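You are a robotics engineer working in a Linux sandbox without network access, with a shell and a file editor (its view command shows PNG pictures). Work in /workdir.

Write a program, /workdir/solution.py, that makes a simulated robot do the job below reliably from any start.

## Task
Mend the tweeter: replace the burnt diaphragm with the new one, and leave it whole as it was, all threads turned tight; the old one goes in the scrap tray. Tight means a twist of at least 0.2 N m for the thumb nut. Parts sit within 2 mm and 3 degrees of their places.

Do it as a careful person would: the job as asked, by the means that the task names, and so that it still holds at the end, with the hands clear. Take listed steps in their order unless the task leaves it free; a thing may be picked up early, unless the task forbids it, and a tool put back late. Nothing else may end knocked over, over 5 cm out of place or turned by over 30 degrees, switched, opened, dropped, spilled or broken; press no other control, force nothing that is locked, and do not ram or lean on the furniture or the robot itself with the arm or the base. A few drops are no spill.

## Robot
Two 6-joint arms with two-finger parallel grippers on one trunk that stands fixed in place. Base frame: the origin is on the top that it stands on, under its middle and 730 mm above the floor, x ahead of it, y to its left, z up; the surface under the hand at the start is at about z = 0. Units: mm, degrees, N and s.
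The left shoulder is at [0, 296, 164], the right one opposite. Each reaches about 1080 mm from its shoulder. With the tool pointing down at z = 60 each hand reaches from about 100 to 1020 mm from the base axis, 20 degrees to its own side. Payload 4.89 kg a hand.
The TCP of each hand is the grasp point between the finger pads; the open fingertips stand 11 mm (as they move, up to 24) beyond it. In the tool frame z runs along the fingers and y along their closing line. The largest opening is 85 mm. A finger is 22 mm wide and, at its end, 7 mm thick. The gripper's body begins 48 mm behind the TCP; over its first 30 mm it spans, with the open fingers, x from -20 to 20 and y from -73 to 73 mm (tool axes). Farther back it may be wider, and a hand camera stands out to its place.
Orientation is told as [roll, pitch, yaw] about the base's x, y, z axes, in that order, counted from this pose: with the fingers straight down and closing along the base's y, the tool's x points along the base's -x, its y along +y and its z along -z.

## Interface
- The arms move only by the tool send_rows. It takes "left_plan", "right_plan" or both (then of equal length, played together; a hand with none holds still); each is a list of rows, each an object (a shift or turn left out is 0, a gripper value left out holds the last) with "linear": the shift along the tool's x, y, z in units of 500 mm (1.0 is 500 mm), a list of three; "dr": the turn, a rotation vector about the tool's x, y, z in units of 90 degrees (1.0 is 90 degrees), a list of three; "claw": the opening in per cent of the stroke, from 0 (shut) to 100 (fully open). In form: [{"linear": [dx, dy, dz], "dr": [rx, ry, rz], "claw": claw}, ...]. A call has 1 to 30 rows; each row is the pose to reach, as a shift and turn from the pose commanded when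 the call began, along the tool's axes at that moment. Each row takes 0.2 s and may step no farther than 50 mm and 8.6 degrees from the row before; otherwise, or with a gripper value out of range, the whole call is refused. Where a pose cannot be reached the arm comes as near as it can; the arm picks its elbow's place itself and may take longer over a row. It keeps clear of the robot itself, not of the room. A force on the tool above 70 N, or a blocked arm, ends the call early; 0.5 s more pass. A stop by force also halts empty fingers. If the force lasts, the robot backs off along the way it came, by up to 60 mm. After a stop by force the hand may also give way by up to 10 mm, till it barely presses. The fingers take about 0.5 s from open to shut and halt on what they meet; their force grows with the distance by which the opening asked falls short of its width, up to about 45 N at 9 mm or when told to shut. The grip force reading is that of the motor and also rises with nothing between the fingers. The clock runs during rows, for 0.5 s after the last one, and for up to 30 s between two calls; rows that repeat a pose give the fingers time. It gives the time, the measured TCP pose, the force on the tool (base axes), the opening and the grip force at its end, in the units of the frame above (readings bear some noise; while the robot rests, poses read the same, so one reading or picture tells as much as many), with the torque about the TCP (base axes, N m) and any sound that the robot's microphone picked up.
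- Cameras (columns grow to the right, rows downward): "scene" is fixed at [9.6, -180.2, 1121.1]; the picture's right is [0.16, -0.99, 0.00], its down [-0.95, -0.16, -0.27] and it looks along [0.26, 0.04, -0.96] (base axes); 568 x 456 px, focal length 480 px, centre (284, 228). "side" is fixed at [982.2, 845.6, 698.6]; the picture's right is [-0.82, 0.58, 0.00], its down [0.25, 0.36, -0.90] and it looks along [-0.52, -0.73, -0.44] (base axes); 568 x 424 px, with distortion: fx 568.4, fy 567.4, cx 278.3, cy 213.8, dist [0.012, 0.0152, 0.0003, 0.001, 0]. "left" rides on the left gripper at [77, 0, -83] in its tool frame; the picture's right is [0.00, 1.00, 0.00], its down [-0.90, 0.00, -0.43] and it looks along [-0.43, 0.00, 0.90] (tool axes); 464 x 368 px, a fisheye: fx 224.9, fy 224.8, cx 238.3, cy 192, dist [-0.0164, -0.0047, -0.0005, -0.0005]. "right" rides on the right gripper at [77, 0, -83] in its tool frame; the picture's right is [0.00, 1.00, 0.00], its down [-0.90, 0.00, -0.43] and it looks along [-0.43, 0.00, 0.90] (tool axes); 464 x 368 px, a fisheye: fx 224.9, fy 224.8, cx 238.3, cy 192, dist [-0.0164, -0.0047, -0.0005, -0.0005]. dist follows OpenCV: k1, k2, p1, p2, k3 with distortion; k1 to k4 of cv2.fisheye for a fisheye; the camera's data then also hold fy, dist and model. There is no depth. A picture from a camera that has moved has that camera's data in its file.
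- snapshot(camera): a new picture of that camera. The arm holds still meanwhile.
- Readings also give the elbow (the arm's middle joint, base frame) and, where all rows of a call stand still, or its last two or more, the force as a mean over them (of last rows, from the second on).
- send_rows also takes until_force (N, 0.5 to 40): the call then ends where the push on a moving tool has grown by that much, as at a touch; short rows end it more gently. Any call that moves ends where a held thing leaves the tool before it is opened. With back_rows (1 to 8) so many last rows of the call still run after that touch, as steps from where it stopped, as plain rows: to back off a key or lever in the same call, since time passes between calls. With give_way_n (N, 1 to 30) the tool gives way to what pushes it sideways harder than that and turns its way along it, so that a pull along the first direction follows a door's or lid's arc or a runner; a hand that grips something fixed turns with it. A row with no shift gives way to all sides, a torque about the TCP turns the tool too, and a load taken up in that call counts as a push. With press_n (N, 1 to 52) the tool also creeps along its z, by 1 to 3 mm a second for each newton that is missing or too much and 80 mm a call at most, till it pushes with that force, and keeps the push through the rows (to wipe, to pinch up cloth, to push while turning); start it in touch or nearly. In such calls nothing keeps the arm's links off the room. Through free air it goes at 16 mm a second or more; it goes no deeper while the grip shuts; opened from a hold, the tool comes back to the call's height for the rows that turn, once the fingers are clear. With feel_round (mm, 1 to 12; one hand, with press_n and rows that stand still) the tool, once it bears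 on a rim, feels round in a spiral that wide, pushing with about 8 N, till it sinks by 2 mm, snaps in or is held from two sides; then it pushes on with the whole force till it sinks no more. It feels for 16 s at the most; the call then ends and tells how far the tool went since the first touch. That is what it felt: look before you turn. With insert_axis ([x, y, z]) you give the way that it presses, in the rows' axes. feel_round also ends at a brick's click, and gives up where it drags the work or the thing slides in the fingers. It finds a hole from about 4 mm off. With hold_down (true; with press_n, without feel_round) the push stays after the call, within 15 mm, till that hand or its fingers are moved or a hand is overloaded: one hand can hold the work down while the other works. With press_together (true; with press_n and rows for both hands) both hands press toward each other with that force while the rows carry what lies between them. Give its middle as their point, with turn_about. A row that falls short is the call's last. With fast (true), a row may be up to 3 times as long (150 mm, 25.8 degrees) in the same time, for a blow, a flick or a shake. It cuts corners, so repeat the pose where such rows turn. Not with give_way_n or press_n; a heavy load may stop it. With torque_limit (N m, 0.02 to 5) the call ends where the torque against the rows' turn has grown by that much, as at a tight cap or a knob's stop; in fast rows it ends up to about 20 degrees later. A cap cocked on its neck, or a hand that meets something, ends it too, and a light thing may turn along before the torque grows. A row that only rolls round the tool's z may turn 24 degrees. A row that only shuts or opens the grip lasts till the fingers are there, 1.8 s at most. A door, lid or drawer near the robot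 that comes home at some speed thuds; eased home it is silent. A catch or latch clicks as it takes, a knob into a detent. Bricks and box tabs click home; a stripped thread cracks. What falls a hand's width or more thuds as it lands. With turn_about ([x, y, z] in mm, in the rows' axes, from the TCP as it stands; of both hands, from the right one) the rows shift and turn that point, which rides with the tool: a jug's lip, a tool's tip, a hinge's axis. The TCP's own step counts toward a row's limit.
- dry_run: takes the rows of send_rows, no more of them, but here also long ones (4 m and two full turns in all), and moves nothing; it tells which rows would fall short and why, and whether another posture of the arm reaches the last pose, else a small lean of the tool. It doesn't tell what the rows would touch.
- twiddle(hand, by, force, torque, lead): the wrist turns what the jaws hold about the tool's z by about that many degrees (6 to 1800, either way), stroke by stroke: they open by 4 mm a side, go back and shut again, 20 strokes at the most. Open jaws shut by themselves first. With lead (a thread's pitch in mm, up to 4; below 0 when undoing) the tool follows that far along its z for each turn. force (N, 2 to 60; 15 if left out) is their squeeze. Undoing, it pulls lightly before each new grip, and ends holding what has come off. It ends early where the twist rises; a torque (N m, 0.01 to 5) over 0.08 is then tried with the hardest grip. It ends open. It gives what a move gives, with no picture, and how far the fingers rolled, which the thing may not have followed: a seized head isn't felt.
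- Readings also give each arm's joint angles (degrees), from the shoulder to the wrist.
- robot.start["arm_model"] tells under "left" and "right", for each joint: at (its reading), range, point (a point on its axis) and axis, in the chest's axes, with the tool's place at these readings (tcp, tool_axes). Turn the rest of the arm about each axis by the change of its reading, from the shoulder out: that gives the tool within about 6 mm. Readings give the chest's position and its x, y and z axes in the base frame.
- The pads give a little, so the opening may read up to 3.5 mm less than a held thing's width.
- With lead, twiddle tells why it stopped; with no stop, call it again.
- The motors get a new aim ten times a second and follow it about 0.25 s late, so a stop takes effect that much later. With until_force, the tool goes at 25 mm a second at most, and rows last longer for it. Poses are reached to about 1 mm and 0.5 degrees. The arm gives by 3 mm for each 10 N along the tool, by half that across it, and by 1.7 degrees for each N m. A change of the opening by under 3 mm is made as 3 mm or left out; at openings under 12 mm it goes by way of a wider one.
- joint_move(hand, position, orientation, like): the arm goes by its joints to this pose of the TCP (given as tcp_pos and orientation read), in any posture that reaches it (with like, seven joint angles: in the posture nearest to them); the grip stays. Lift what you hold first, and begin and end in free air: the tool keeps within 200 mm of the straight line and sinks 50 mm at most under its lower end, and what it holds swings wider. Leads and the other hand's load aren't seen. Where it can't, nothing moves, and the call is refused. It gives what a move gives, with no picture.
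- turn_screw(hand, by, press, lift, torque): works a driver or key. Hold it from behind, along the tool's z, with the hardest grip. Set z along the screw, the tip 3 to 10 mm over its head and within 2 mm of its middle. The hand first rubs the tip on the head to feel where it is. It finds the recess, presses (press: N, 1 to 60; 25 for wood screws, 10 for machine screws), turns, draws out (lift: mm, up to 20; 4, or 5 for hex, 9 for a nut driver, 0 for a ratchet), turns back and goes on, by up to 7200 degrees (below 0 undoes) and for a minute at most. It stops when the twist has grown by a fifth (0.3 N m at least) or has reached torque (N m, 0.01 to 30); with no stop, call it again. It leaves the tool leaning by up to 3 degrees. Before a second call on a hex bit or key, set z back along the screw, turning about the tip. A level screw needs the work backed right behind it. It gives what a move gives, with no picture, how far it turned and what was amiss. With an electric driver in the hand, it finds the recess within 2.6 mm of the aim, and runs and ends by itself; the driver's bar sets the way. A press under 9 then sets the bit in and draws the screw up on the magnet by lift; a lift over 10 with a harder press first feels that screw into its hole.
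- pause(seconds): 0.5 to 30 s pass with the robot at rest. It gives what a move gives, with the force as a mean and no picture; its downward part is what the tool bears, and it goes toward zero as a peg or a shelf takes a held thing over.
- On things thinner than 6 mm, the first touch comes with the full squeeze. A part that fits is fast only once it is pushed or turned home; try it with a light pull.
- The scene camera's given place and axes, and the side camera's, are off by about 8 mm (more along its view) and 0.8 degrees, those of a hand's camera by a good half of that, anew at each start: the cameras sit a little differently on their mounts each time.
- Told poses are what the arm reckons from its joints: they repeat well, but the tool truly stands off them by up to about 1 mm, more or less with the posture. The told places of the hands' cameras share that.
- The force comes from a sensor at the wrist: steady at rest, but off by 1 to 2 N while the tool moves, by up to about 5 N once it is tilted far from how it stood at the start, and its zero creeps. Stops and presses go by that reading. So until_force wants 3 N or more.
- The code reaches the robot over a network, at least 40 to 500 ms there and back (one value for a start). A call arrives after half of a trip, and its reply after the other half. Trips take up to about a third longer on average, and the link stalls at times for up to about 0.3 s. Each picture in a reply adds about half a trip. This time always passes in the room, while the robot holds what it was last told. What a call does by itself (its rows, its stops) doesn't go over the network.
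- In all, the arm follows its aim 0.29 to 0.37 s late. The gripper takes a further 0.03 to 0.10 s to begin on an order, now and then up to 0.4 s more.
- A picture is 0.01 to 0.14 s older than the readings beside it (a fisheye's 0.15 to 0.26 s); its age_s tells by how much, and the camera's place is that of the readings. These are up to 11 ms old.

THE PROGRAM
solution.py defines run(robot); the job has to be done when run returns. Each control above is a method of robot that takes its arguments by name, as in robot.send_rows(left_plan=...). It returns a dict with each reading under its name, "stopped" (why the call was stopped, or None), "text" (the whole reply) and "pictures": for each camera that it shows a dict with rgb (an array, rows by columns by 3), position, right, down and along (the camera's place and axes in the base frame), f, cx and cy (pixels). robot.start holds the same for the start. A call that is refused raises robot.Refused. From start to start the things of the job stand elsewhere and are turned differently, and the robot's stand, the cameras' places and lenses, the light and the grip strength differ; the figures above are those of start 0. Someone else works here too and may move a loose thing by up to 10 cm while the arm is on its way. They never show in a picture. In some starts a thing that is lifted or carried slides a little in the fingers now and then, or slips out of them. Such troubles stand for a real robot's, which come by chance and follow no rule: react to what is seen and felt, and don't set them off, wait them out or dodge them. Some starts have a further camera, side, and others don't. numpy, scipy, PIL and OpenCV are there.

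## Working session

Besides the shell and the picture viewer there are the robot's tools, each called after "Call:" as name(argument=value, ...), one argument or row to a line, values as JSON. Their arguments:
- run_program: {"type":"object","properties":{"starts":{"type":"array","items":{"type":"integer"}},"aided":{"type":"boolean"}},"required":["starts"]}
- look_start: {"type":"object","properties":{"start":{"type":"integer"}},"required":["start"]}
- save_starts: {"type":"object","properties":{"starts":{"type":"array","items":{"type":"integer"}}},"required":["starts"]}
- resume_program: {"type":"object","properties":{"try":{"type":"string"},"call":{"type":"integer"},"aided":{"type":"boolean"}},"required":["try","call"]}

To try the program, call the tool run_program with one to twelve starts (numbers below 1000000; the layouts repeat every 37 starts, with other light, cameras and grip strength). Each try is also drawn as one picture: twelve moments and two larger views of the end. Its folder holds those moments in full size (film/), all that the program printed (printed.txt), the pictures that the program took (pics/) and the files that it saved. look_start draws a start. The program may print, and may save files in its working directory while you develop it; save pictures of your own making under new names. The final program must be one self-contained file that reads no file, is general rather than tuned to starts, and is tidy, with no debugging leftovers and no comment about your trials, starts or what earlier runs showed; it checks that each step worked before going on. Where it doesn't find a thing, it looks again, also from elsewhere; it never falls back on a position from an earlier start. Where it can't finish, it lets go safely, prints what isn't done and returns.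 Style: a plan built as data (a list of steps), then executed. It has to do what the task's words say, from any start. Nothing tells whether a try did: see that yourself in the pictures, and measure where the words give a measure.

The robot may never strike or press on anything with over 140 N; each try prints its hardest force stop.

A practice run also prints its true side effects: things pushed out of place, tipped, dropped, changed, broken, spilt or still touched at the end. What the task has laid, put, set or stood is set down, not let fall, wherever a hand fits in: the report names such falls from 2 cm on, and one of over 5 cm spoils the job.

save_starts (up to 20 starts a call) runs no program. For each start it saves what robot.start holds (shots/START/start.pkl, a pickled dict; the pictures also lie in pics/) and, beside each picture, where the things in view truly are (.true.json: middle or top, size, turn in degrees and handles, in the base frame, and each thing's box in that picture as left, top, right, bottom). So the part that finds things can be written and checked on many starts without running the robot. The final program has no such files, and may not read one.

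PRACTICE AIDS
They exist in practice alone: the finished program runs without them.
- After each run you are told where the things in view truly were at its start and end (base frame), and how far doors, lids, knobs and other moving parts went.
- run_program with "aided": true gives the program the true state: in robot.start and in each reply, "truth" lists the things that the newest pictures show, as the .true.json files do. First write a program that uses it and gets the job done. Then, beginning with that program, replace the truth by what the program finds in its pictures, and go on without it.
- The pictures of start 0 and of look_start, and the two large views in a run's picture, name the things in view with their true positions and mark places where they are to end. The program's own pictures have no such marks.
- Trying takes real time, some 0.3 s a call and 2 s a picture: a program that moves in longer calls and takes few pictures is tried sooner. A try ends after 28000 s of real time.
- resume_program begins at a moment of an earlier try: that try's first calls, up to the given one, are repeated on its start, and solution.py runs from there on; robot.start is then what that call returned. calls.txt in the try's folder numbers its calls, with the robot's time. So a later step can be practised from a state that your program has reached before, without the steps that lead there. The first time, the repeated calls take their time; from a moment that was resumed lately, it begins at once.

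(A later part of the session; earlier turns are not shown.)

```bash
cd /workdir; sed -n 420,900p src/main.py
```

```text
    before, peak, after = edge.take(edge.argmax() + np.array([-1, 0, 1]), mode="wrap")
    return turns[edge.argmax()] + 0.125 * (before - after) / (before - 2 * peak + after)


def fourfold(view, middle, z):
    """The direction of a corner of a tray."""
    points, ways = spokes(middle, np.arange(0.55, 0.65, 0.02) * TRAY_SIDE)
    seen = not_mat(view.colours(points, z)).sum(1)
    return np.angle(seen @ (ways @ [1, 1j]) ** 4, deg=True) / 4


def fit_mount(views, sightings, middle, z):
    """The camera's offset from its told place, from pixels that all show one point at height z."""

    def errors(guess):
        for view in views:
            view.remount(guess[:6])
        missed = [view.pixel(guess[6:], z) - pixel for view, pixel in zip(views, sightings)]
        return np.r_[np.ravel(missed) / 0.3, guess[:3] / 4, guess[3:6] / 0.5]

    fit = least_squares(errors, np.r_[np.zeros(6), middle], loss="soft_l1")
    if np.median(abs(errors(fit.x)[:-6])) > 2:
        raise Trouble("the views of the cover don't agree")
    return fit.x[:6], fit.x[6:]


# ---------------------------------------------------------------- moving


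def pose(xy, z, yaw, lean=0.0):
    """x, y, z, roll, pitch and yaw of the TCP. A lean is a turn about the fingers' closing line."""
    return np.array([*xy, z, 0.0, lean, yaw])


def tool_axes(of):
    return Rotation.from_euler("xyz", of[3:], degrees=True).as_matrix() * [-1, 1, -1]


def hand_points(shut, wide):
    """Points that fill the hand, in tool axes, while its fingers close from one opening to another."""
    tip = np.interp(shut, (26, 58, STROKE), (FINGERTIP, 19.5, 11))
    boxes = [((-11, 11), (shut / 2, wide / 2 + 8), (-15, tip)),  # a finger
             ((-18, 18), (shut / 2, wide / 2 + 28), (-48, -15)),  # its links
             ((-20, 20), (0, 73), (-78, -48)),
             ((-65, 42), (0, 42), (-200, -78)),
             ((42, 98), (0, 18), (-115, -72)),  # the camera
             ((-70, 70), (0, 70), (-330, -200))]  # the wrist
    half = np.concatenate([list(product(*(np.linspace(*side, 7) for side in box))) for box in boxes])
    return np.r_[half, half * [1, -1, 1]]


class Hand:
    """One arm. `aim` is the pose last commanded, `now` the pose last measured."""

    def __init__(self, robot, side):
        self.robot, self.side = robot, side
        model = robot.start["arm_model"][side]
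        self.foot = np.array(model["point"][0][:2])
        self.senses = np.round([model["axis"][0][2], model["axis"][-1][2]])  # of shoulder and wrist
        self.wrist_range = model["range"][-1]
        self.read(robot.start)
        self.aim = self.now.copy()

    def read(self, reply):
        def told(name):
            return np.array(reply[f"{self.side}_{name}"], float)

        self.now = np.r_[told("tcp_pos"), told("orientation")]
        self.joints = told("joint angles")[[0, -1]]
        turned = self.senses @ self.joints  # tells which full turn the wrist is in
        self.now[5] = turned + wrap(self.now[5] - turned, 360)
        self.width = float(told("grip_width"))
        self.twist = told("wrist_torque")[2]
        self.push = told("mean force" if f"{self.side}_mean force" in reply else "ft_force")[2]

    @property
    def z(self):
        return self.now[2]

    @property
    def yaw(self):
        return self.now[5]

    def place_of(self, point):
        """Where a point of the tool is."""
        return self.now[:3] + tool_axes(self.now) @ point

    def point_at(self, place):
        """The point of the tool that is at a place."""
        return tool_axes(self.now).T @ (place - self.now[:3])

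    def altered(self, z, yaw=None):
        """The aim at another height and, if given, another yaw."""
        return np.r_[self.aim[:2], z, self.aim[3:5], self.aim[5] if yaw is None else yaw]

    def rows(self, path):
        axes = tool_axes(self.aim)
        return [{"linear": (axes.T @ (goal - self.aim)[:3] / 500).tolist(),
                 "dr": (Rotation.from_matrix(axes.T @ tool_axes(goal)).as_rotvec(degrees=True) / 90).tolist()}
                for goal in path]

    def send(self, rows, goal, **options):
        """Play rows that end at a goal; returns why they were stopped, if they were."""
        reply = self.robot.send_rows(**{f"{self.side}_plan": rows}, **options)
        self.read(reply)
        cut_short = bool(reply["stopped"]) & (abs(goal - self.aim) > 0.01)
        self.aim = np.where(cut_short | (abs(goal - self.now) > 4), self.now, goal)
        return reply["stopped"]

    def follow(self, path, **options):
        """Go through poses and come to rest; returns why it stopped, if it did."""
        for first in range(0, len(path), 25):
            stretch = path[first:first + 25]
            stopped = self.send(self.rows([*stretch, stretch[-1]]), stretch[-1], **options)
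            if stopped:
                return stopped
        return None

    def line(self, goal, step):
        way = goal - self.aim
        count = int(np.ceil(max(np.linalg.norm(way[:3]) / step, np.linalg.norm(way[3:]) / 8, 1)))
        return np.linspace(self.aim, goal, count + 1)[1:]

    def go(self, path):
        stopped = self.follow(path)
        if stopped or distance(self.now[:3], path[-1, :3]) > 8:
            raise Trouble(f"the hand didn't get to its place ({stopped})")

    def move(self, goal, step=40):
        self.go(self.line(goal, step))

    def rise(self, z, step=40):
        if self.aim[2] < z - 0.5:
            self.move(self.altered(z), step)

    def travel(self, goal):
        """Take the empty hand to a pose at or above the travel height."""
        if self.aim[2] < TRAVEL_HEIGHT - 25:
            self.rise(TRAVEL_HEIGHT)
        self.move(goal)

    def feel(self, z, step, force):
        """Go straight down, or up, to z or till a force stops it; returns whether one did."""
        return bool(self.follow(self.line(self.altered(z), step), until_force=force))

    def settle(self, goal, point=(0, 0, 0), within=0.3):
        """Stop at the goal's height with a point of the tool over the goal.

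        The arm follows its aim in coarse steps, so each new approach ends a little differently.
        """
        start = goal.copy()
        start[:2] -= (tool_axes(goal) @ point)[:2]
        for turn in range(0, 700, 137):
            self.follow([start + np.r_[2.5 * heading(turn), 3, 0, 0, 0], start])
            missed = self.place_of(point)[:2] - goal[:2]
            if np.hypot(*missed) < within and abs(self.yaw - goal[5]) < 0.35:
                return
            self.aim[:2] += 0.4 * missed
            self.aim[5] += 0.4 * (self.yaw - goal[5])

    def roll(self, yaw, z, **options):
        """Turn the wrist alone to a yaw while going to height z; returns whether it was stopped."""
        turn, sink = self.aim[5] - yaw, self.aim[2] - z
        shares = np.linspace(0, 1, int(abs(turn) / 23.5) + 2)[1:]
        rows = [{"linear": [0, 0, sink * share / 500], "dr": [0, 0, turn * share / 90]} for share in shares]
        return bool(self.send(rows, self.altered(z, yaw), **options))

    def ease(self):
        """Take the push off the hand, so that it doesn't spring down when it lets go."""
        if self.push > 3:
            self.move(self.altered(self.aim[2] + (self.push - 2) * ARM_GIVE))

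    def grip(self, width):
        self.send([{"claw": 100 * min(width / STROKE, 1)}], self.aim)

    def rest(self):
        self.read(self.robot.pause(seconds=0.5))

    def reachable(self, path):
        """For each pose of a path, whether the arm gets there with its camera clear of the mast."""
        text = self.robot.dry_run(**{f"{self.side}_plan": self.rows(path)})["text"]
        listed = re.search(r"fall short: rows? ([\d, ]+)", text)
        short = [int(row) for row in re.findall(r"\d+", listed[1])] if listed else []
        return [row not in short and distance(goal[:2], CAMERA_ARM * heading(goal[5])) > MAST_ROOM
                for row, goal in enumerate(path, 1)]

    def free_yaws(self, xy, z):
        """The widest range of yaws through which the wrist can turn at a place."""
        middle = self.senses[0] * self.joints[0]
        yaws = middle + np.linspace(*self.wrist_range, 29)[1:-1]
        runs = [[]]
        for yaw, free in zip(yaws, self.reachable([pose(xy, z, yaw) for yaw in yaws])):
            runs[-1].append(yaw) if free else runs.append([])
        widest = max(runs, key=len)
        if len(widest) < 3:
            raise Trouble("the wrist has no room to turn")
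        return widest[0] + 4, widest[-1] - 4


# ---------------------------------------------------------------- the job


@dataclass(eq=False)
class Thing:
    """Something to be found, with where it was last seen."""

    name: str
    look: object
    base: float = 0.0  # height of its underside
    xy: np.ndarray = None


@dataclass(eq=False)
class Tray(Thing):
    rim: float = TRAY_RIM
    corner: float = 0.0  # the direction of one

    def discs(self):
        """Its floor and its walls, as obstacles."""
        corners = self.xy + (TRAY_SIDE - 3) / 2**0.5 * heading(self.corner + np.arange(0, 361, 90))
        walls = np.linspace(corners[:-1], corners[1:], 24, endpoint=False).reshape(-1, 2)
        return [(*self.xy, TRAY_SIDE / 2, TRAY_FLOOR), *((*xy, 2.5, self.rim) for xy in walls)]

    def contains(self, part):
        return (heading(self.corner + np.arange(45, 360, 90)) @ (part.xy - self.xy)).max() < TRAY_SIDE / 2 - 25


@dataclass(eq=False)
class Part(Thing):
    """A part of the tweeter. Heights are those of its underside."""

    shapes: tuple = ()  # the upright one first
    seat: float = 0.0  # its height when in place
    entry: float = 0.0  # its height where it meets the tweeter if it misses its seat
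    tall: float = 0.0
    radius: float = 0.0
    width: float = 0.0  # where the fingers take it
    hold: float = 0.0  # of the TCP over its underside
    askew: float = 180.0  # how far the fingers may point away from its axis
    room: float = 0.0  # radius of the free bench that it and the fingers need
    stud: int = None  # which stud, for a nut
    fitted: bool = True
    astray: bool = False  # neither fitted nor known to stand upright


NUT = Part("nut", NUT_HEAD, shapes=NUT_SHAPES, seat=79, entry=89, tall=34, radius=13, width=26, hold=44, room=45)
COVER = Part("cover", BULLSEYE, shapes=COVER_SHAPES, seat=48, entry=64, tall=49, radius=60, width=46, hold=57,
             askew=16, room=72)
RING = Part("ring", BRASS_RING, shapes=RING_SHAPES, seat=60, entry=63.5, tall=14, radius=29, width=58, hold=22,
            room=62)
DIAPHRAGM = Part("new diaphragm", BLUE_FLANGE, shapes=NEW_SHAPES, seat=48, entry=51, tall=23, radius=29, width=58,
                 hold=25, room=62)

# What shows the direction of the studs or holes: the heights of round edges, and radii within and without.
NUT_MARKS = ((113,), (11.4, 13))
STUD_MARKS = ((55, 65, 75, 85), (2, 5))
STUD_TIP_MARKS = ((79, 82), (2.5, 5))
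HOLE_MARKS = ((31,), (2.5, 5))

# Poses of the TCP from which the cover's bullseye calibrates the camera: offset, height, yaw.
CALIBRATION_POSES = [((77, 0), 250, 0), ((50, 70), 180, 0), ((77, -50), 180, 0), ((77, 0), 150, 0),
                     ((0, 0), 150, -30), ((0, 0), 150, -110), ((0, 0), 150, 50), ((0, 0), 150, 120),
                     ((0, 0), 250, 60)]

# Offsets of the camera for seeing how a part lies, and the matches that may be and that surely are the part.
VIEW_OFFSETS = [(0, 0), (20, 80), (-70, 0), (20, -80)]
LIKELY_MATCH, SURE_MATCH = 0.5, 0.6
BERTH = 45.0  # that other parts give a strayed one


class Job:
    """What is known of the bench, and the steps of the repair."""

    def __init__(self, robot):
        self.robot = robot
        self.hand = Hand(robot, "right")
        self.mount, self.gains = np.zeros(6), np.ones(3)
        self.beside = np.array([CAMERA_ARM, 0.0])  # from the camera to the TCP at yaw 0
        self.bench = grid(BENCH_MIDDLE, BENCH_REACH, 4)
        self.free = np.zeros(self.bench.shape[:2], bool)

        self.nuts = [replace(NUT, name=f"nut {stud + 1}", stud=stud) for stud in range(3)]
        self.cover, self.ring = replace(COVER), replace(RING)
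        self.burnt = replace(DIAPHRAGM, name="burnt diaphragm", look=BURNT_DISC, shapes=BURNT_SHAPES)
        self.new = replace(DIAPHRAGM, base=TRAY_FLOOR, fitted=False)
        self.parts = {part.name: part for part in (*self.nuts, self.cover, self.ring, self.burnt, self.new)}
        for part in self.parts.values():
            if part.fitted:
                part.base = part.seat
        self.tweeter = Thing("tweeter", BARE_PLATE)
        self.scrap_tray = Tray("scrap tray", RedTray)
        self.spares_tray = Tray("spares tray", None, rim=16)

        self.studs = None  # direction of the first stud
        self.holes = None  # direction of the held cover's holes, from the hand's yaw
        self.lead = np.zeros(2)  # by how much seats have been felt to lie beside where they were seen
        self.missed = []  # yaws at which a strayed part couldn't be gripped
        self.held = None
        self.underside, self.upward = np.zeros(3), -UP  # of the held part, in tool axes

    # Finding things

    def snapshot(self):
        picture = self.robot.snapshot(camera="right")["pictures"]["right"]
        return View(picture, self.mount, self.gains)

    def above(self, xy, z):
        """The pose that has the camera straight above a place."""
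        tcp = xy + self.beside
        return pose(tcp, max(z, least_height(tcp[0]) + FINGERTIP), 0)

    def look_at(self, xy, z=TRAVEL_HEIGHT):
        self.hand.travel(self.above(xy, z))
        return self.snapshot()

    def candidates(self, thing):
        """Places where a thing seems to be, from one high vantage point after another."""
        for point in VANTAGE_POINTS:
            view = self.look_at(np.array(point), SURVEY_HEIGHT)
            yield thing.look.find(view, BENCH_MIDDLE, BENCH_REACH, thing.base)

    def locate(self, thing):
        """Measure a thing from straight above, searching the bench if need be; returns that view."""
        for guess in chain([thing.xy], self.candidates(thing)):
            for _ in range(3):
                if guess is None:
                    break
                view = self.look_at(guess)
                found = thing.look.find(view, guess, 50, thing.base)
                if found is not None and distance(found, guess) < 6:
                    thing.xy = found
                    return view
                guess = found
        raise Trouble(f"the {thing.name} can't be found")

    def confirm(self, part, view, within):
        """Measure a part that should stand where it was left."""
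        found = part.look.find(view, part.xy, within + 5, part.base)
        if found is None or distance(found, part.xy) > within:
            part.fitted, part.astray = False, True
            raise Trouble(f"the {part.name} isn't where it should be")
        part.xy = found

    def locate_tweeter(self):
        """Measure where the tweeter stands and how its studs are turned; returns the view."""
        top = self.cover if self.cover.fitted else self.tweeter
        top.xy = self.tweeter.xy
        view = self.locate(top)
        self.tweeter.xy = top.xy
        nuts_on = sum(nut.fitted for nut in self.nuts)
        if nuts_on:
            marks, doubt = NUT_MARKS, 0 if nuts_on == 3 else 1
        else:
            marks, doubt = (STUD_TIP_MARKS, 1) if self.cover.fitted else (STUD_MARKS, 0)
        turned = wrap(threefold([view], top.xy, *marks) - self.studs, 120)
        if abs(turned) > doubt:
            self.studs += turned
        for part in self.parts.values():
            if part.fitted:
                part.xy = self.seat_of(part)
        return view

    def locate_scrap_tray(self):
        tray = self.scrap_tray
        view = self.locate(tray)
        tray.corner = fourfold(view, tray.xy, tray.rim)

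    def locate_spares(self):
        """Measure the new diaphragm, and the tray in whose middle it lies."""
        tray, view = self.spares_tray, self.locate(self.new)
        tray.xy, tray.corner = self.new.xy, fourfold(view, self.new.xy, tray.rim)

    def seat_of(self, part):
        if part in self.nuts:
            return self.tweeter.xy + STUD_CIRCLE * heading(self.studs + 120 * part.stud)
        return self.tweeter.xy

    def obstacles(self, part):
        """What is known to stand about, but for one part, as upright discs: x, y, radius and top."""
        discs = [(0, 0, MAST_RADIUS, 1000), (*self.tweeter.xy, MAGNET_RADIUS, MAGNET_TOP)]
        discs += [(*self.seat_of(nut), STUD_RADIUS, STUD_TOP) for nut in self.nuts]
        discs += self.scrap_tray.discs() + self.spares_tray.discs()
        for other in self.parts.values():
            if other is not part and not other.astray:
                discs += [(*other.xy, radius, other.base + other.tall / 2 + top)
                          for radius, bottom, top, _ in other.shapes[0].drums if top > bottom]
        return np.array(discs)

    def views_round(self, xy, z):
        places = xy + np.array(VIEW_OFFSETS)
        reachable = self.hand.reachable([self.above(place, z) for place in places])
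        return [self.look_at(place, z) for place, free in zip(places, reachable) if free]

    def search(self, part):
        """How a strayed part lies: looked for round where it was last, then all over the bench."""
        obstacles = self.obstacles(part)
        if part in self.nuts:  # which mustn't be mistaken for one another
            others = [(*nut.xy, 16, nut.base + 90) for nut in self.nuts if not nut.astray]
            obstacles = np.vstack([obstacles, *others])

        def best_lie(views, guesses):
            lies = [shape.fit(views, guess, obstacles) for guess in guesses for shape in part.shapes]
            return max(lies, key=lambda lie: lie.match)

        lies = []
        for around in np.array([part.xy, *VANTAGE_POINTS]):
            self.hand.rise(250)
            views = self.views_round(around, 250)
            if len(views) > 1:
                guess = best_lie(views, part.shapes[0].guesses(views, around, obstacles)).middle
                lies.append(best_lie(self.views_round(guess[:2], max(TRAVEL_HEIGHT, guess[2] + 110)), [guess]))
                if lies[-1].match > SURE_MATCH:
                    break
        lies = [lie for lie in lies if lie.match > LIKELY_MATCH]
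        if not lies:
            raise Trouble(f"the {part.name} can't be found")
        return max(lies, key=lambda lie: lie.match)

    def free_spot(self, part):
        """The spot with room for a part and the hand that is nearest the tweeter, or the part if it has strayed."""
        free = self.free.copy()
        for other in self.parts.values():
            if other is not part and not other.fitted:
                free &= distance(self.bench, other.xy) > other.radius + BERTH * other.astray
        free[[0, -1]] = free[:, [0, -1]] = False
        room = 4 * cv2.distanceTransform(np.uint8(free), cv2.DIST_L2, 5)
        camera = self.bench - self.beside
        spots = self.bench[(room > part.room)
                           & (distance(self.bench, self.tweeter.xy) > MAGNET_RADIUS + BODY_RADIUS)
                           & (distance(camera, self.tweeter.xy) > MAGNET_RADIUS + CAMERA_RADIUS)
                           & (distance(camera, 0) > 2 * MAST_ROOM)
                           & (distance(self.bench, self.hand.foot) > 280)]
        if not len(spots):
            raise Trouble(f"there is no room for the {part.name}")
        return spots[(distance(spots, part.xy) + distance(spots, self.tweeter.xy) * (0 if part.astray else 2)).argmin()]

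    def clear_spot(self, part):
        """A spot for a part that is seen to be free just now."""
        for _ in range(ATTEMPTS):
            spot = self.free_spot(part)
            clear = mat(cv2.blur(self.look_at(spot).colours(self.bench, 0), (2, 2))) > 0.3
            clear |= distance(self.bench, part.xy) < 1.4 * part.shapes[0].size + 10
            needed = distance(self.bench, spot) < part.radius + 8
            if clear[needed].mean() > 0.97:
                return spot
            self.free &= clear | ~needed
        raise Trouble(f"there is no free spot for the {part.name}")

    # Handling parts

    def holds(self, part):
        return abs(self.hand.width - part.width) < 3.5

    def check_held(self):
        if not self.holds(self.held):
            raise Trouble(f"the {self.held.name} slipped out of the fingers")

    def squeeze(self, part):
        self.hand.grip(part.width - SQUEEZE)
        if not self.holds(part):
            raise Trouble(f"the fingers don't have the {part.name}")

    def loosen_grip(self, part):
        self.hand.grip(part.width + (9 if part in self.nuts else 12))

    def first_free(self, part, goals):
        """The first pose that the arm reaches with the hand clear of all but the part, or None."""
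        obstacles, body = self.obstacles(part), hand_points(part.width, part.width + OPENING)
        for goal in goals:
            points = goal[:3] + body @ tool_axes(goal).T
            ground = np.maximum(floor(obstacles, points[:, :2], margin=2.5), least_height(points[:, 0]))
            if (points[:, 2] > ground + 1).all() and all(self.hand.reachable([goal + np.r_[120 * UP, 0, 0, 0], goal])):
                return goal
        return None

    def reach_for(self, part, yaw):
        """Put the open fingers round an upright part."""
        hand = self.hand
        hand.grip(part.width + OPENING)
        hand.travel(pose(part.xy, TRAVEL_HEIGHT, yaw))
        over = pose(part.xy, part.base + part.tall + FINGERTIP + 6, yaw)
```

```bash
cd /workdir; sed -n 900,1320p src/main.py
```

```text
        over = pose(part.xy, part.base + part.tall + FINGERTIP + 6, yaw)
        hand.move(over)
        hand.settle(over, within=0.5)
        if not (part.fitted and part in self.nuts):  # which don't stand out against the cover
            if part.look.find(self.snapshot(), part.xy, 3, part.base) is None:
                raise Trouble(f"the {part.name} has moved")
        if hand.feel(part.base + part.hold, 3, 5):
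            raise Trouble(f"a finger met something at the {part.name}")

    def close_on(self, part, underside, axis=UP):
        """Grip a part, and note how it sits in the hand."""
        self.squeeze(part)
        self.held = part
        self.underside, self.upward = self.hand.point_at(underside), tool_axes(self.hand.now).T @ axis
        self.underside[1] = self.upward[1] = 0  # the fingers centre and align it

    def grasp(self, part, yaw):
        self.reach_for(part, yaw)
        self.close_on(part, np.r_[part.xy, part.base])

    def carried_height(self):
        """How high the held part's underside is."""
        return self.hand.place_of(self.underside)[2]

    def carry(self, xy, yaw, lean=0.0):
        """Take the held part to a place, no higher than it takes to pass over what is on the way."""
        part, hand = self.held, self.hand
        part.fitted = False
        path = np.r_[[hand.aim], hand.line(pose(xy, hand.aim[2], yaw, lean), 15)]
        places = path[:, :2]
        top = max([STUD_TOP] + [other.seat + other.tall for other in self.parts.values() if other.fitted])
        beneath = floor(self.obstacles(part), places, part.radius + 25).clip(TRAY_RIM, top)
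        beneath[distance(places, self.tweeter.xy) < STUD_CIRCLE + BODY_RADIUS] = top
        if part.astray:  # it may swing, and the hand may lean
            beneath[:] = top + part.radius
        heights = beneath + 8 + np.linalg.norm(self.underside)
        heights[0] = max(heights[0], hand.aim[2])
        path[:, 2] = (heights - distance(places[:, None], places)).max(1)
        hand.rise(min(hand.aim[2] + 18, path[0, 2]), step=4)
        hand.rise(path[0, 2], step=15)
        hand.go(path[1:])
        self.check_held()

    def release(self, part, base):
        self.hand.ease()
        part.xy, part.base = self.hand.place_of(self.underside)[:2], base
        self.loosen_grip(part)
        self.held = None
        self.hand.rise(self.hand.z + 25, step=8)

    def set_down(self, xy, base):
        """Put the held part down, as nearly upright as the hand can lean."""
        part, hand = self.held, self.hand
        skew = np.degrees(np.arctan2(self.upward[0], -self.upward[2]))
        lean = np.clip(skew, *LEANS) if part.astray else 0

        def resting(yaw):
            axes = tool_axes(pose(xy, 0, yaw, lean))
            middle = axes @ (self.underside + self.upward * part.tall / 2)
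            return pose(xy - middle[:2], base - part.shapes[0].lowest(middle, axes @ self.upward), yaw, lean)

        spare = np.r_[5 * UP, 0, 0, 0]  # the fingertips may come down with the part
        goal = self.first_free(part, (resting(yaw) + spare for yaw in YAWS))
        if goal is None:
            self.free &= distance(self.bench, xy) > part.radius
            raise Trouble(f"the hand has no room to put the {part.name} down")
        goal = goal - spare
        self.carry(goal[:2], goal[5], lean)
        hand.move(hand.altered(min(hand.aim[2], goal[2] + 45)), step=15)
        if not hand.feel(goal[2] + 8, 5, 4):
            hand.feel(goal[2] - 15, 1.2, 3)
        self.check_held()
        if hand.z > goal[2] + 15 and not part.astray:
            self.free &= distance(self.bench, xy) > part.radius
            raise Trouble(f"something is in the way of the {part.name}")
        self.release(part, base)
        part.astray = abs(skew - lean) > 10
        if not part.astray:
            self.confirm(part, self.look_at(part.xy), 10)

    def between_studs(self):
        """A yaw at which the fingers pass between the studs."""
        for yaw in sorted(wrap(self.studs, 60) + np.array([-60, 0, 60]), key=abs):
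            if all(self.hand.reachable([pose(self.tweeter.xy, z, yaw) for z in (TRAVEL_HEIGHT, 70)])):
                return yaw
        raise Trouble("the hand can't reach into the tweeter")

    def take(self, part):
        """Get a part into the hand, on the tweeter or where it was left."""
        if not part.fitted:
            view = self.look_at(part.xy)
            self.confirm(part, view, 10)
            self.grasp(part, 0)
            if part is self.cover:
                self.holes = threefold([view], part.xy, *HOLE_MARKS) - self.hand.yaw
        elif part in self.nuts:
            self.unscrew(part)
        else:
            self.locate_tweeter()
            self.grasp(part, self.between_studs())

    def park(self, part):
        spot = self.clear_spot(part)
        self.take(part)
        self.set_down(spot, 0)

    def grips(self, part, lie):
        """Poses with the fingers across a part as it lies, the handiest for standing it up first."""
        toward = np.degrees(np.arctan2(lie.axis[1], lie.axis[0]))
        yaws = [*YAWS, toward, wrap(toward + 180, 360)]
        spot = lie.middle + lie.axis * (part.hold - PAD - part.tall / 2)
        ground, body = floor(self.obstacles(part), spot[:2]), hand_points(part.width, part.width)
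        rated = []
        for lean in np.arange(LEANS[0], LEANS[1] + 1, 5):
            lowest = spot[2] + ((body - PAD * UP) @ tool_axes(pose((0, 0), 0, 0, lean))[2]).min()
            rise = np.clip(ground + 1.5 - lowest, 0, 9)
            for yaw, more in product(yaws, (0, 2)):
                skew = wrap(lean - np.degrees(np.arctan2(lie.axis[:2] @ heading(yaw), lie.axis[2])), 360)
                cant = np.degrees(abs(lie.axis[:2] @ heading(yaw + 90)))  # which the closing fingers have to undo
                if abs(skew) < part.askew and cant < 15:
                    goal = pose(spot[:2], spot[2] + rise + more, yaw, lean)
                    goal[:3] -= PAD * tool_axes(goal)[:, 2]
                    left_over = abs(skew - np.clip(skew, *LEANS))
                    misses = sum(abs(wrap(yaw - missed, 360)) < 40 for missed in self.missed)
                    rated.append((300 * left_over**0.5 + (skew**2 + lean**2 / 2) / 30 + cant**2 / 4
                                  + 8 * (rise + more) + abs(yaw) / 30 + 200 * misses, goal))
        return [goal for _, goal in sorted(rated, key=lambda pair: pair[0])]

    def pick_up(self, part, lie, goal):
        hand = self.hand
        self.missed.append(goal[5])
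        hand.grip(part.width + OPENING)
        hand.rise(max(TRAVEL_HEIGHT + 20, goal[2] + 60))
        hand.move(np.r_[goal[:2], hand.aim[2], goal[3:]])
        hand.move(hand.altered(goal[2] + 60))
        if hand.feel(goal[2], 3, 5):
            if hand.z > goal[2] + 6:
                raise Trouble(f"a finger met something at the {part.name}")
            hand.rise(hand.z + 2)
        self.close_on(part, lie.middle - lie.axis * part.tall / 2, lie.axis)
        self.missed.clear()

    def make_way(self, part):
        """Move the part that stands nearest to a strayed one further off."""
        gaps = {other: distance(other.xy, part.xy) - other.room - part.radius for other in self.parts.values()
                if other.base == 0 and not other.astray}
        if min(gaps.values(), default=BERTH) > BERTH - 5:
            raise Trouble(f"the hand has no room for the {part.name}")
        self.park(min(gaps, key=gaps.get))

    def retrieve(self, part):
        """Take a strayed part to a free spot, and turn it upright or some way towards it."""
        lie = self.search(part)
        part.xy = lie.middle[:2]
        if part is self.burnt:  # which goes straight to its tray, either way up
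            lie = lie._replace(axis=lie.axis * np.copysign(1, lie.axis[2]))
            self.locate_scrap_tray()
            spot, base = self.scrap_tray.xy, TRAY_FLOOR
            there = self.scrap_tray.contains(part)
        else:
            spot, base = self.clear_spot(part), 0
            there = distance(spot, part.xy) < 4 and lie.axis[2] > 0.98
        if there and lie.middle[2] < base + part.tall / 2 + 5:
            part.base, part.astray = base, False
            return
        goal = self.first_free(part, self.grips(part, lie))
        if goal is None:
            return self.make_way(part)
        self.pick_up(part, lie, goal)
        self.set_down(spot, base)

    def insert(self, yaw, depth):
        """Lower the held part till it has sunk to the given height, feeling round for the way in."""
        part, hand, hold = self.held, self.hand, self.underside[2]
        xy = self.seat_of(part) + self.lead
        self.carry(xy, yaw)
        hover = part.entry + 8 + hold
        if hand.feel(hover + 3, 5, 4):
            self.check_held()
            raise Trouble(f"the {part.name} met something on its way in")
        offsets = grid(0, 3, 0.1)
        chance = 1 / (1 + distance(offsets, 0) ** 2) ** 2  # that the way in lies at each offset
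        for _ in range(POKES):
            likeliest = offsets.reshape(-1, 2)[gaussian_filter(chance, 3).argmax()]
            hand.settle(pose(xy + likeliest, hover, yaw), self.underside)
            hand.feel(depth - 3 + hold, 1, 3)
            if self.carried_height() < (part.entry + depth) / 2:
                hand.feel(depth - 3 + hold, 0.7, 3)
            self.check_held()
            felt = hand.place_of(self.underside)[:2] - xy
            if abs(self.carried_height() - depth) < 1.4:
                self.lead = self.lead + felt / 3
                return
            if not depth < self.carried_height() < part.entry + 1.8:
                break
            chance *= 1 - 0.9 * np.exp(-(distance(offsets, felt) / 0.6) ** 4)
            hover = part.entry + 3 + hold
            hand.rise(hover, step=3)
        raise Trouble(f"the {part.name} doesn't go in")

    # Turning nuts

    def on_thread(self):
        """Whether the gripped nut resists a light pull."""
        hand = self.hand
        z = hand.aim[2]
        pulled = hand.feel(z + 5, 0.7, 4)
        if pulled:
            hand.move(hand.altered(z))
        return pulled

    def unscrew(self, nut):
        hand = self.hand
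        self.locate_tweeter()
        hand.travel(pose(nut.xy, TRAVEL_HEIGHT, 0))
        first, last = hand.free_yaws(nut.xy, nut.seat + nut.hold)
        self.reach_for(nut, first)
        start, turns = hand.aim[2], 0.0
        while turns < THREAD_TURNS + 4:
            self.squeeze(nut)
            turns += (last - first) / 360
            z = start + THREAD_PITCH * min(turns, THREAD_TURNS + 0.5)
            hand.roll(last, z)
            if turns > THREAD_TURNS and not self.on_thread():
                self.held, self.underside, self.upward = nut, nut.hold * UP, -UP
                return
            self.loosen_grip(nut)
            hand.roll(first, z)
        raise Trouble(f"{nut.name} doesn't come off")

    def screw_on(self, nut):
        hand = self.hand
        self.carry(self.seat_of(nut), 0)
        last, first = hand.free_yaws(self.seat_of(nut), nut.seat + nut.hold)
        self.insert(np.clip(0, min(last + 60, first), first), nut.seat + THREAD_TURNS * THREAD_PITCH)
        self.held, nut.fitted, nut.base, nut.xy = None, True, nut.seat, self.seat_of(nut)
        start, turns = hand.aim[2], 0.0
        while turns < THREAD_TURNS + 3:
            begun = hand.yaw
            z = start - THREAD_PITCH * min(turns + (begun - last) / 360, THREAD_TURNS)
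            snug = hand.roll(last, z, torque_limit=SNUG_TWIST)
            turns += (begun - hand.yaw) / 360
            self.loosen_grip(nut)
            hand.roll(first, hand.aim[2])
            if snug:
                break
            self.squeeze(nut)
        if abs(turns - THREAD_TURNS) > 1.5:
            raise Trouble(f"{nut.name} didn't run down its thread")
        self.twist_tight(nut, last)

    def twist_tight(self, nut, last):
        """With the open fingers round a nut, turn it in small steps till it resists enough."""
        hand = self.hand
        hand.rest()
        slack, most = hand.twist, 0.0
        self.squeeze(nut)
        for _ in range(30):
            hand.roll(hand.aim[5] - 2, hand.aim[2])
            most = max(most, hand.twist - slack)
            if most > AIMED_TWIST or hand.yaw < last + 2:
                break
        self.loosen_grip(nut)
        hand.rise(TRAVEL_HEIGHT, step=15)
        if most < TIGHT_TWIST:
            raise Trouble(f"{nut.name} isn't tight")

    # The steps

    def swing_left_arm_aside(self):
        left = Hand(self.robot, "left")
        left.rise(SURVEY_HEIGHT + 10)
        out = left.aim[:2] - left.foot
        turn = left.senses[0] * (-110 - left.joints[0])
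        begun = np.degrees(np.arctan2(out[1], out[0]))
        left.follow([pose(left.foot + np.interp(share, (0, 1), (np.hypot(*out), 480))
                          * heading(begun + turn * share), left.aim[2], left.aim[5] + turn * share)
                     for share in np.linspace(0, 1, int(abs(turn) / 4) + 2)[1:]])
        if distance(left.now[:2], BENCH_MIDDLE) < 600:
            raise Trouble("the left arm is still in the way")

    def survey(self):
        """Map the free bench, and note where the tweeter, the new diaphragm and the tray are."""
        self.hand.rise(SURVEY_HEIGHT)
        self.gains = np.ones(3)
        self.gains = white_balance(self.look_at(BENCH_MIDDLE, SURVEY_HEIGHT))
        for point in VANTAGE_POINTS[:2]:
            view = self.look_at(np.array(point), SURVEY_HEIGHT)
            self.free |= mat(cv2.blur(view.colours(self.bench, 0), (2, 2))) > 0.5
            for thing in (self.cover, self.new, self.scrap_tray):
                found = thing.look.find(view, BENCH_MIDDLE, BENCH_REACH, thing.base)
                thing.xy = thing.xy if found is None else found
        self.locate(self.cover)

    def calibrate(self):
        """Find how the camera sits on the hand, from many views of the cover's bullseye."""
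        cover, z = self.cover, self.cover.seat + BULLSEYE.height
        self.locate(cover)
        views, sightings = [], []
        for offset, height, yaw in CALIBRATION_POSES:
            goal = pose(cover.xy + offset, height, yaw)
            if self.hand.reachable([goal])[0]:
                self.hand.move(goal)
                view = self.snapshot()
                found = BULLSEYE.find(view, cover.xy, 25, cover.seat)
                if found is not None:
                    views.append(view)
                    sightings.append(view.pixel(found, z))
        if len(views) < 5:
            raise Trouble("the cover was seen too seldom")
        self.mount, self.tweeter.xy = fit_mount(views, sightings, cover.xy, z)
        self.studs = threefold(views, self.tweeter.xy, *NUT_MARKS)
        eye = self.locate_tweeter().eye
        self.beside = self.hand.now[:2] - eye[:2]

    def remove(self, part):
        if part.fitted:
            self.park(part)

    def scrap(self, part):
        tray = self.scrap_tray
        self.locate_scrap_tray()
        if not tray.contains(part):
            self.take(part)
            self.set_down(tray.xy, TRAY_FLOOR)
            self.locate_scrap_tray()
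        if not tray.contains(part):
            raise Trouble(f"the {part.name} isn't in the tray")

    def refit(self, part):
        self.locate_tweeter()
        yaw = self.between_studs()
        self.take(part)
        if part in self.nuts:
            return self.screw_on(part)
        self.insert(wrap(self.studs - self.holes, 120) if part is self.cover else yaw, part.seat)
        self.release(part, part.seat)
        part.fitted = True
        self.confirm(part, self.locate_tweeter(), 2)

    def check_tight(self, nut):
        self.locate_tweeter()
        self.hand.travel(pose(nut.xy, TRAVEL_HEIGHT, 0))
        last, first = self.hand.free_yaws(nut.xy, nut.seat + nut.hold)
        self.reach_for(nut, np.clip(30, min(last + 60, first), first))
        self.twist_tight(nut, last)

    def withdraw(self):
        self.hand.rise(SURVEY_HEIGHT)
        self.hand.grip(STROKE)

    # After trouble

    def let_go(self):
        """Put down what is held, and get the hand clear."""
        part, hand = self.held, self.hand
        if part is not None and self.holds(part):
            self.set_down(self.free_spot(part), 0)
        elif part is not None:
            part.xy, part.fitted, part.astray = hand.now[:2], False, True
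            self.held = None
        if hand.z < TRAVEL_HEIGHT - 25:
            hand.grip(hand.width + 10)
        hand.rise(TRAVEL_HEIGHT, step=15)

    def tidy_up(self):
        """Empty the hand, and stand every strayed part upright on the bench."""
        self.let_go()
        for part in self.parts.values():
            for _ in range(ATTEMPTS):
                if part.astray:
                    self.retrieve(part)
            if part.astray:
                raise Trouble(f"the {part.name} won't stand up")


NUT_NAMES = ["nut 1", "nut 2", "nut 3"]

# Each step: what it is, the method that does it, and the part that it is done to.
PLAN = [
    ("swing the left arm aside", Job.swing_left_arm_aside, None),
    ("survey the bench", Job.survey, None),
    ("calibrate the camera", Job.calibrate, None),
    ("find the new diaphragm", Job.locate_spares, None),
    ("find the scrap tray", Job.locate_scrap_tray, None),
    *[(f"take off {name}", Job.remove, name) for name in NUT_NAMES],
    ("take off the cover", Job.remove, "cover"),
    ("take out the ring", Job.remove, "ring"),
    ("put the burnt diaphragm in the scrap tray", Job.scrap, "burnt diaphragm"),
    ("fit the new diaphragm", Job.refit, "new diaphragm"),
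    ("put the ring back", Job.refit, "ring"),
    ("put the cover back", Job.refit, "cover"),
    *[(f"screw on {name}", Job.refit, name) for name in NUT_NAMES],
    *[(f"check that {name} is tight", Job.check_tight, name) for name in NUT_NAMES],
    ("take the hand away", Job.withdraw, None),
]


def attempt(job, action, *parts):
    """Do one action; returns what went wrong, or None."""
    try:
        action(job, *parts)
    except (Trouble, job.robot.Refused) as trouble:
        return trouble
    return None


def run(robot):
    job = Job(robot)
    for index, (_, action, name) in enumerate(PLAN):
        parts = [job.parts[name]] if name else []
        for _ in range(ATTEMPTS):
            trouble = attempt(job, Job.tidy_up) or attempt(job, action, *parts)
            if trouble is None:
                break
        else:
            attempt(job, Job.let_go)
            print(f"Stopped: {trouble}.")
            print("Not done: " + "; ".join(title for title, _, _ in PLAN[index:]) + ".")
            return
```

```bash
cd /workdir; cat dev/t_tray.py; echo ------; cat dev/off.py; echo ------; cat dev/trailer.py; echo -----; cat dev/x_inject.py; echo ----; cat dev/x_big.py; echo ---; cat dev/build.sh; echo ---; cat dev/t_room.py; echo; cat dev/t_low.py
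```

```text
import sys; sys.path.insert(0,'/workdir/dev')
from off import *
import time
er=[];G=[]
for r in sorted(glob.glob('runs/02[123]_*')):
    ms=meta(r); o=[]
    for key,nm,z in (('locate(new diaphragm)','white spares tray',16),('locate(scrap tray)','scrap tray',24)):
        for m in ms:
            t=[t for t in m['truth'] or [] if t['name']==nm]
            if key in m['stack'] and t:
                o.append(wrap(fourfold(view(m),np.array(t[0]['centre'][:2]),z)-45-t[0]['yaw'],90)); break
    er+=o
    g=0
    for m in ms[:60:3]:
        v=view(m); c=v.colours(grid(v.eye[:2],90,3),0); green=tint(c[...,1],c[...,0],c[...,2])>0.1; g=max(g,np.percentile(c[...,1][green],70))
    G.append(g)
print(np.round(er,1)); print(np.sort(G).round())
------
import sys,glob,pickle; sys.path.insert(0,'/workdir/src')
from main import *
import main as M
np.set_printoptions(precision=2,suppress=True,linewidth=220)
def load(r,n): return pickle.load(open(f'{r}/{n}.pkl','rb'))
def tr(d,name): return [t for t in d['truth'] if t['name']==name]
def score(look,view,around,reach,base):
    pts=grid(around,np.add(reach,look.bands[-1][0]),1); m=look.match(view,pts,base); m[(abs(pts-around)>reach).any(-1)]=0
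    return m,pts
def meta(r):
    ms=pickle.load(open(r+'/meta.pk','rb'))
    fs=[f for f in sorted(glob.glob(r+'/pics/*_right.png'),key=lambda f:int(f.split('/')[-1].split('_')[0])) if not f.endswith('/000_right.png')]
    for m,f in zip(ms,fs): m['run']=r; m['file']=f
    return ms
def rgb(m): return cv2.imread(m['file'])[:,:,::-1]
def view(m,mount=None): return View(dict(m['pic'],rgb=rgb(m)),m['mount'] if mount is None else mount,m['gains'])
def mont(ims,cols,out='v/m1.png',labels=None,scale=1):
    o=[]
    for i,im in enumerate(ims):
        im=np.clip(im,0,255).astype(np.uint8)
        if im.ndim==2: im=np.dstack([im]*3)
        im=np.ascontiguousarray(im[:,:,::-1])
        if scale!=1: im=cv2.resize(im,None,fx=scale,fy=scale,interpolation=cv2.INTER_CUBIC)
        if labels: cv2.putText(im,str(labels[i]),(3,13),0,0.42,(0,255,255),1)
        o.append(im)
    H=max(i.shape[0] for i in o);W=max(i.shape[1] for i in o)
    o=[cv2.copyMakeBorder(i,0,H-i.shape[0],0,W-i.shape[1],0) for i in o]
    while len(o)%cols: o.append(np.zeros_like(o[0]))
    cv2.imwrite(out,np.vstack([np.hstack(o[i:i+cols]) for i in range(0,len(o),cols)]))
def gam(im,g=0.6): return 255*(np.clip(im,0,255)/255)**g
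------


# ================================================================ development logging
import pickle as _pk, time as _time, functools as _ft, traceback as _tb
np.set_printoptions(precision=2, suppress=True, linewidth=250)
_f = open('log.txt', 'w'); _S = dict(call=0, t=0.0, t0=_time.time(), stack=[], job=None, step='', last=None); _meta = []
def _log(*a):
    print('%4d %6.1f %5.0f' % (_S['call'], _S['t'], _time.time() - _S['t0']), '  ' * len(_S['stack']), *a, file=_f, flush=True)
def _fmt(x):
    if isinstance(x, Thing): return x.name
    if isinstance(x, (float, np.floating)): return '%.2f' % x
    if isinstance(x, View): return 'view'
    if hasattr(x, 'gi_frame'): return 'gen'
    if isinstance(x, list) and len(x) > 20: return 'list%d' % len(x)
    if isinstance(x, (list, tuple)): return '[' + ' '.join(_fmt(y) for y in x[:6]) + ']'
    return str(x)
def _state():
    l = _S['last']
    return 'A%s ' % np.round(_S['job'].hand.aim - _S['job'].hand.now, 1)[[0, 1, 2, 5]] + 'P%s O%s F%s T%s w%.1f gf%.0f' % (l['right_tcp_pos'], l['right_orientation'], l.get('right_mean force', l['right_ft_force']), l['right_wrist_torque'], l['right_grip_width'], l['right_finger_force'])
class _Spy:
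    def __init__(s, r): s.r = r; s.start = r.start; s.Refused = r.Refused
    def __getattr__(s, n):
        def call(**kw):
            _S['call'] += 1
            try: rep = getattr(s.r, n)(**kw)
            except s.Refused as e:
                _log('REFUSED', n, e); raise
            if 'right_tcp_pos' in rep:
                _S['last'] = rep; _S['t'] = rep['time']
                known = ('left_', 'right_', 'chest', 'time', 'right joints', 'left joints')
                extra = [l for l in rep['text'].split('\n') if not l.startswith(known)]
                if extra: _log('  !', ' | '.join(extra)[:300])
            if n == 'dry_run' and 'every row' not in rep['text']: _log('  dry', rep['text'][:200])
            if n == 'snapshot':
                j = _S['job']; pic = {k: v for k, v in rep['pictures']['right'].items() if k != 'rgb'}
                _meta.append(dict(call=_S['call'], step=_S['step'], stack=list(_S['stack']), pic=pic, truth=rep.get('truth'), mount=j.mount, gains=j.gains, pos=j.hand.now[:3], axes=tool_axes(j.hand.now), now=j.hand.now, aim=j.hand.aim, beside=j.beside, free=np.packbits(j.free), yaw=j.hand.yaw, held=j.held and j.held.name, underside=j.underside, middle=j.tweeter.xy, studs=j.studs, fitted=[p.name for p in j.parts.values() if p.fitted], places={p.name: p.xy for p in j.parts.values()}))
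                _pk.dump(_meta, open('meta.pk', 'wb'))
                if rep.get('truth'):
                    _log('  truth', ' '.join('%s%s/%d/%d' % (t['name'].split()[-1][:5] if 'burnt' not in t['name'] else 'burnt', [int(v) for v in t['centre']], t['yaw'], t['tilt']) for t in rep['truth'] if 'centre' in t and 'yaw' in t and not any(w in t['name'] for w in ('leaflet', 'tray'))).replace(', ', ','))
            return rep
        return call
def _watch(cls, name, enter=False, state=False):
    fn = getattr(cls, name)
    @_ft.wraps(fn)
    def w(self, *a, **kw):
        head = name + '(' + ', '.join(_fmt(x) for x in a) + ')'
        if enter: _log(head); _S['stack'].append(head)
        try: r = fn(self, *a, **kw)
        except Trouble as e:
            _log('TROUBLE in', name, e, _state()); raise
        finally:
            if enter: _S['stack'].pop()
        if state: _log(head, '->', _fmt(r), _state())
        return r
    setattr(cls, name, w)
for _n in ('settle', 'feel', 'roll', 'grip', 'rest', 'free_yaws'): _watch(Hand, _n, state=True)
for _n in ('locate', 'locate_tweeter', 'reach_for', 'set_down', 'insert', 'twist_tight', 'clear_spot', 'unscrew', 'screw_on', 'retrieve', 'carry', 'make_way'): _watch(Job, _n, enter=True)
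_watch(Job, 'search', enter=True, state=True)
for _n in ('on_thread', 'free_spot', 'between_studs', 'first_free', 'release'): _watch(Job, _n, state=True)
_find = Round.find
def _find2(self, view, around, reach, base):
    r = _find(self, view, around, reach, base)
    pts = grid(around, np.add(reach, self.bands[-1][0]), 1); m = self.match(view, pts, base); m[(abs(pts - around) > reach).any(-1)] = 0
    _log('  find', self.cue.__name__, self.bands[0][0], 'base', base, 'score %.2f' % m.max(), r, None if r is None else r - around)
    _meta[-1].setdefault('finds', []).append((self.cue.__name__, base, np.array(around), r, float(m.max())))
    return r
Round.find = _find2
_fit = Solid.fit
def _fit2(self, views, guess, obstacles):
    r = _fit(self, views, guess, obstacles)
    _log('  fit', self.cue.__name__, self.tilts, len(views), 'guess', guess, '-> %.2f' % r.match, r.middle, 'tilt %.0f toward %.0f' % (np.degrees(np.arccos(r.axis[2])), np.degrees(np.arctan2(r.axis[1], r.axis[0]))))
    return r
Solid.fit = _fit2
def _fn(name):
    fn = globals()[name]
    def w(*a):
        r = fn(*a); _log('  ' + name, _fmt(r)); return r
    globals()[name] = w
for _n in ('threefold', 'fourfold', 'fit_mount', 'white_balance'): _fn(_n)
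_close_on = Job.close_on
def _close_on2(self, part, *a):
    _close_on(self, part, *a); _log('underside', self.underside, 'upward', self.upward)
Job.close_on = _close_on2
_attempt = attempt
def attempt(job, action, *parts):
    _S['job'] = job; _S['step'] = action.__name__ + ''.join(' ' + p.name for p in parts)
    if action is not Job.tidy_up or job.held or any(p.astray for p in job.parts.values()):
        _log('=====', _S['step'], 'middle', job.tweeter.xy, 'studs', job.studs, 'lead', job.lead)
    r = _attempt(job, action, *parts)
    if r is not None: _log('FAILED', r)
    return r
_run = run
def run(robot):
    _S['last'] = robot.start
    try: _run(_Spy(robot))
    except Exception:
        _log(_tb.format_exc()); raise
    _log('END')
-----

# ---- dev: let go of chosen parts part way through a carry
import zlib as _z
_I = dict(n=0, plan=None, armed=None)
INJECT = dict(count=2, names=None)
_carry = Job.carry
def _carry2(self, xy, yaw, lean=0.0):
    if _I['plan'] is None:
        rnd = _I['rnd'] = np.random.default_rng(_z.crc32(self.robot.start['pictures']['right']['rgb'].tobytes()))
        keys = INJECT['names'] or ['remove nut 1', 'remove nut 2', 'remove nut 3', 'remove cover', 'remove ring', 'scrap burnt diaphragm', 'refit new diaphragm', 'refit ring', 'refit cover', 'refit nut 1', 'refit nut 2', 'refit nut 3']
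        _I['plan'] = list(rnd.choice(keys, INJECT['count'], replace=False)); _log('PLANNED', _I['plan'])
    if _S['step'] in _I['plan'] and distance(xy, self.hand.now[:2]) > 30:
        _I['plan'].remove(_S['step'])
        _I['armed'] = _I['rnd'].uniform(5, distance(xy, self.hand.now[:2]) + 60); _I['job'] = self
    try: return _carry(self, xy, yaw, lean)
    finally: _I['armed'] = None
Job.carry = _carry2
_follow = Hand.follow
def _follow2(self, path, **options):
    if _I['armed'] is not None:
        lengths = np.cumsum(distance(np.r_[[self.aim], path][1:, :3], np.r_[[self.aim], path][:-1, :3]))
        if lengths[-1] > _I['armed']:
            k = int(np.searchsorted(lengths, _I['armed'])); _I['armed'] = None; part = _I['job'].held
            path = list(path[:k + 3]); 
            while len(path) > 25: _follow(self, path[:10]); path = path[10:]; k -= 10
            rows = self.rows(path)
            for row in rows[k:]: row['claw'] = 100 * (part.width + 6) / STROKE
            self.send(rows, path[-1]); self.rest(); self.rest()
            _log('DROPPED', part.name, 'at', self.now)
            if self.z < part.hold + part.seat + 30: self.move(self.altered(self.z + 45))
            self.grip(part.width - SQUEEZE)
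            return 'the held thing left the tool'
        _I['armed'] -= lengths[-1]
    return _follow(self, path, **options)
Hand.follow = _follow2
----

ATTEMPTS = 8
PLAN[:] = [step for step in PLAN if 'screw on' not in step[0] and 'tight' not in step[0]]
INJECT.update(names=['remove ring'] + ['scrap burnt diaphragm'] * 2 + ['refit new diaphragm'] * 3 + ['refit ring'] * 2 + ['refit cover'] * 2, count=10)
---
#!/bin/sh
cd /workdir; cat src/main.py dev/trailer.py "$@" > solution.py; python3 -c "import ast;ast.parse(open('solution.py').read())"
---
import sys; sys.path.insert(0,'/workdir/dev')
from off import *
class H:
    foot=np.array([0,-296.])
    def reachable(s,p): return [True]*len(p)
def job(m):
    j=Job.__new__(Job); M.Hand=lambda *a:H(); Job.__init__(j,None)
    j.free=np.unpackbits(m['free'])[:j.free.size].reshape(j.free.shape)>0; j.tweeter.xy=m['middle']; j.studs=m['studs']; j.beside=m['beside']
    for n,p in j.parts.items(): p.xy=m['places'][n]; p.fitted=n in m['fitted']; p.base=p.seat if p.fitted else 0
    return j
if __name__=='__main__':
  for r,name,mid,ax in ((1048,'ring',[254,-82,7],[0,0,1]),(1049,'ring',[238,-97,25],None),(1043,'burnt diaphragm',[190,-7,28],None)):
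    m=meta('runs/023_start%d'%r)[-1]; j=job(m); print(r,j.tweeter.xy,{n:np.round(p.xy) for n,p in j.parts.items()})
    l=[x for x in open('runs/023_start%d/log.txt'%r) if 'search(%s) ->'%name in x][-1]; print(l[18:130])
    print([x[18:90] for x in open('runs/023_start%d/log.txt'%r) if ' dry ' in x][-2:])

import sys; sys.path.insert(0,'/workdir/dev')
from off import *
rows={}
for r in sorted(sum((glob.glob('runs/%s_*'%b) for b in sys.argv[1:]),[])):
    for m in meta(r):
        if m['step'].startswith(('survey','calibrate')): continue
        for f in m.get('finds',[]):
            rows.setdefault((f[0],f[1]>10,m['now'][2]>160),[]).append((f[4],r[-4:],m,f))
ims=[];lab=[]
for k,v in sorted(rows.items()):
    v.sort(key=lambda t:t[0]); print(k,len(v),['%.2f %s'%t[:2] for t in v[:5]])
    for s,r,m,f in v[:2]:
        h={'light':49,'not_mat':34,'brass':14,'blue':12,'dark':12,'pale':48}[f[0]]
        ims.append(gam(view(m).colours(grid(f[2],65,1),f[1]+h),0.8)); lab.append('%s %.2f'%(r,s))
mont(ims,10,labels=lab)
```

```bash
cd /workdir; export OMP_NUM_THREADS=1; sed -i 's/g=max(g,np.percentile(c\[...,1\]\[green\],70))/g=max(g,np.percentile(c[...,1][green],70)) if green.sum()>50 else g/' dev/t_tray.py; time python3 dev/t_tray.py
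```

```text
[-0.2 -0.   0.2 -0.  -0.1  1.2  0.5 -0.5  0.3  0.9 -0.2  0.1 -0.1 -0.3 -0.3  0.1  0.2  0.5  0.1 -0.4 -0.3]
[142. 152. 154. 161. 162. 164. 165. 167. 167. 168. 168. 171. 173. 173. 175. 179. 184. 185. 185. 199. 200. 201. 203. 204. 206. 226.]
real	0m5.883s
user	0m5.230s
sys	0m0.361s
```

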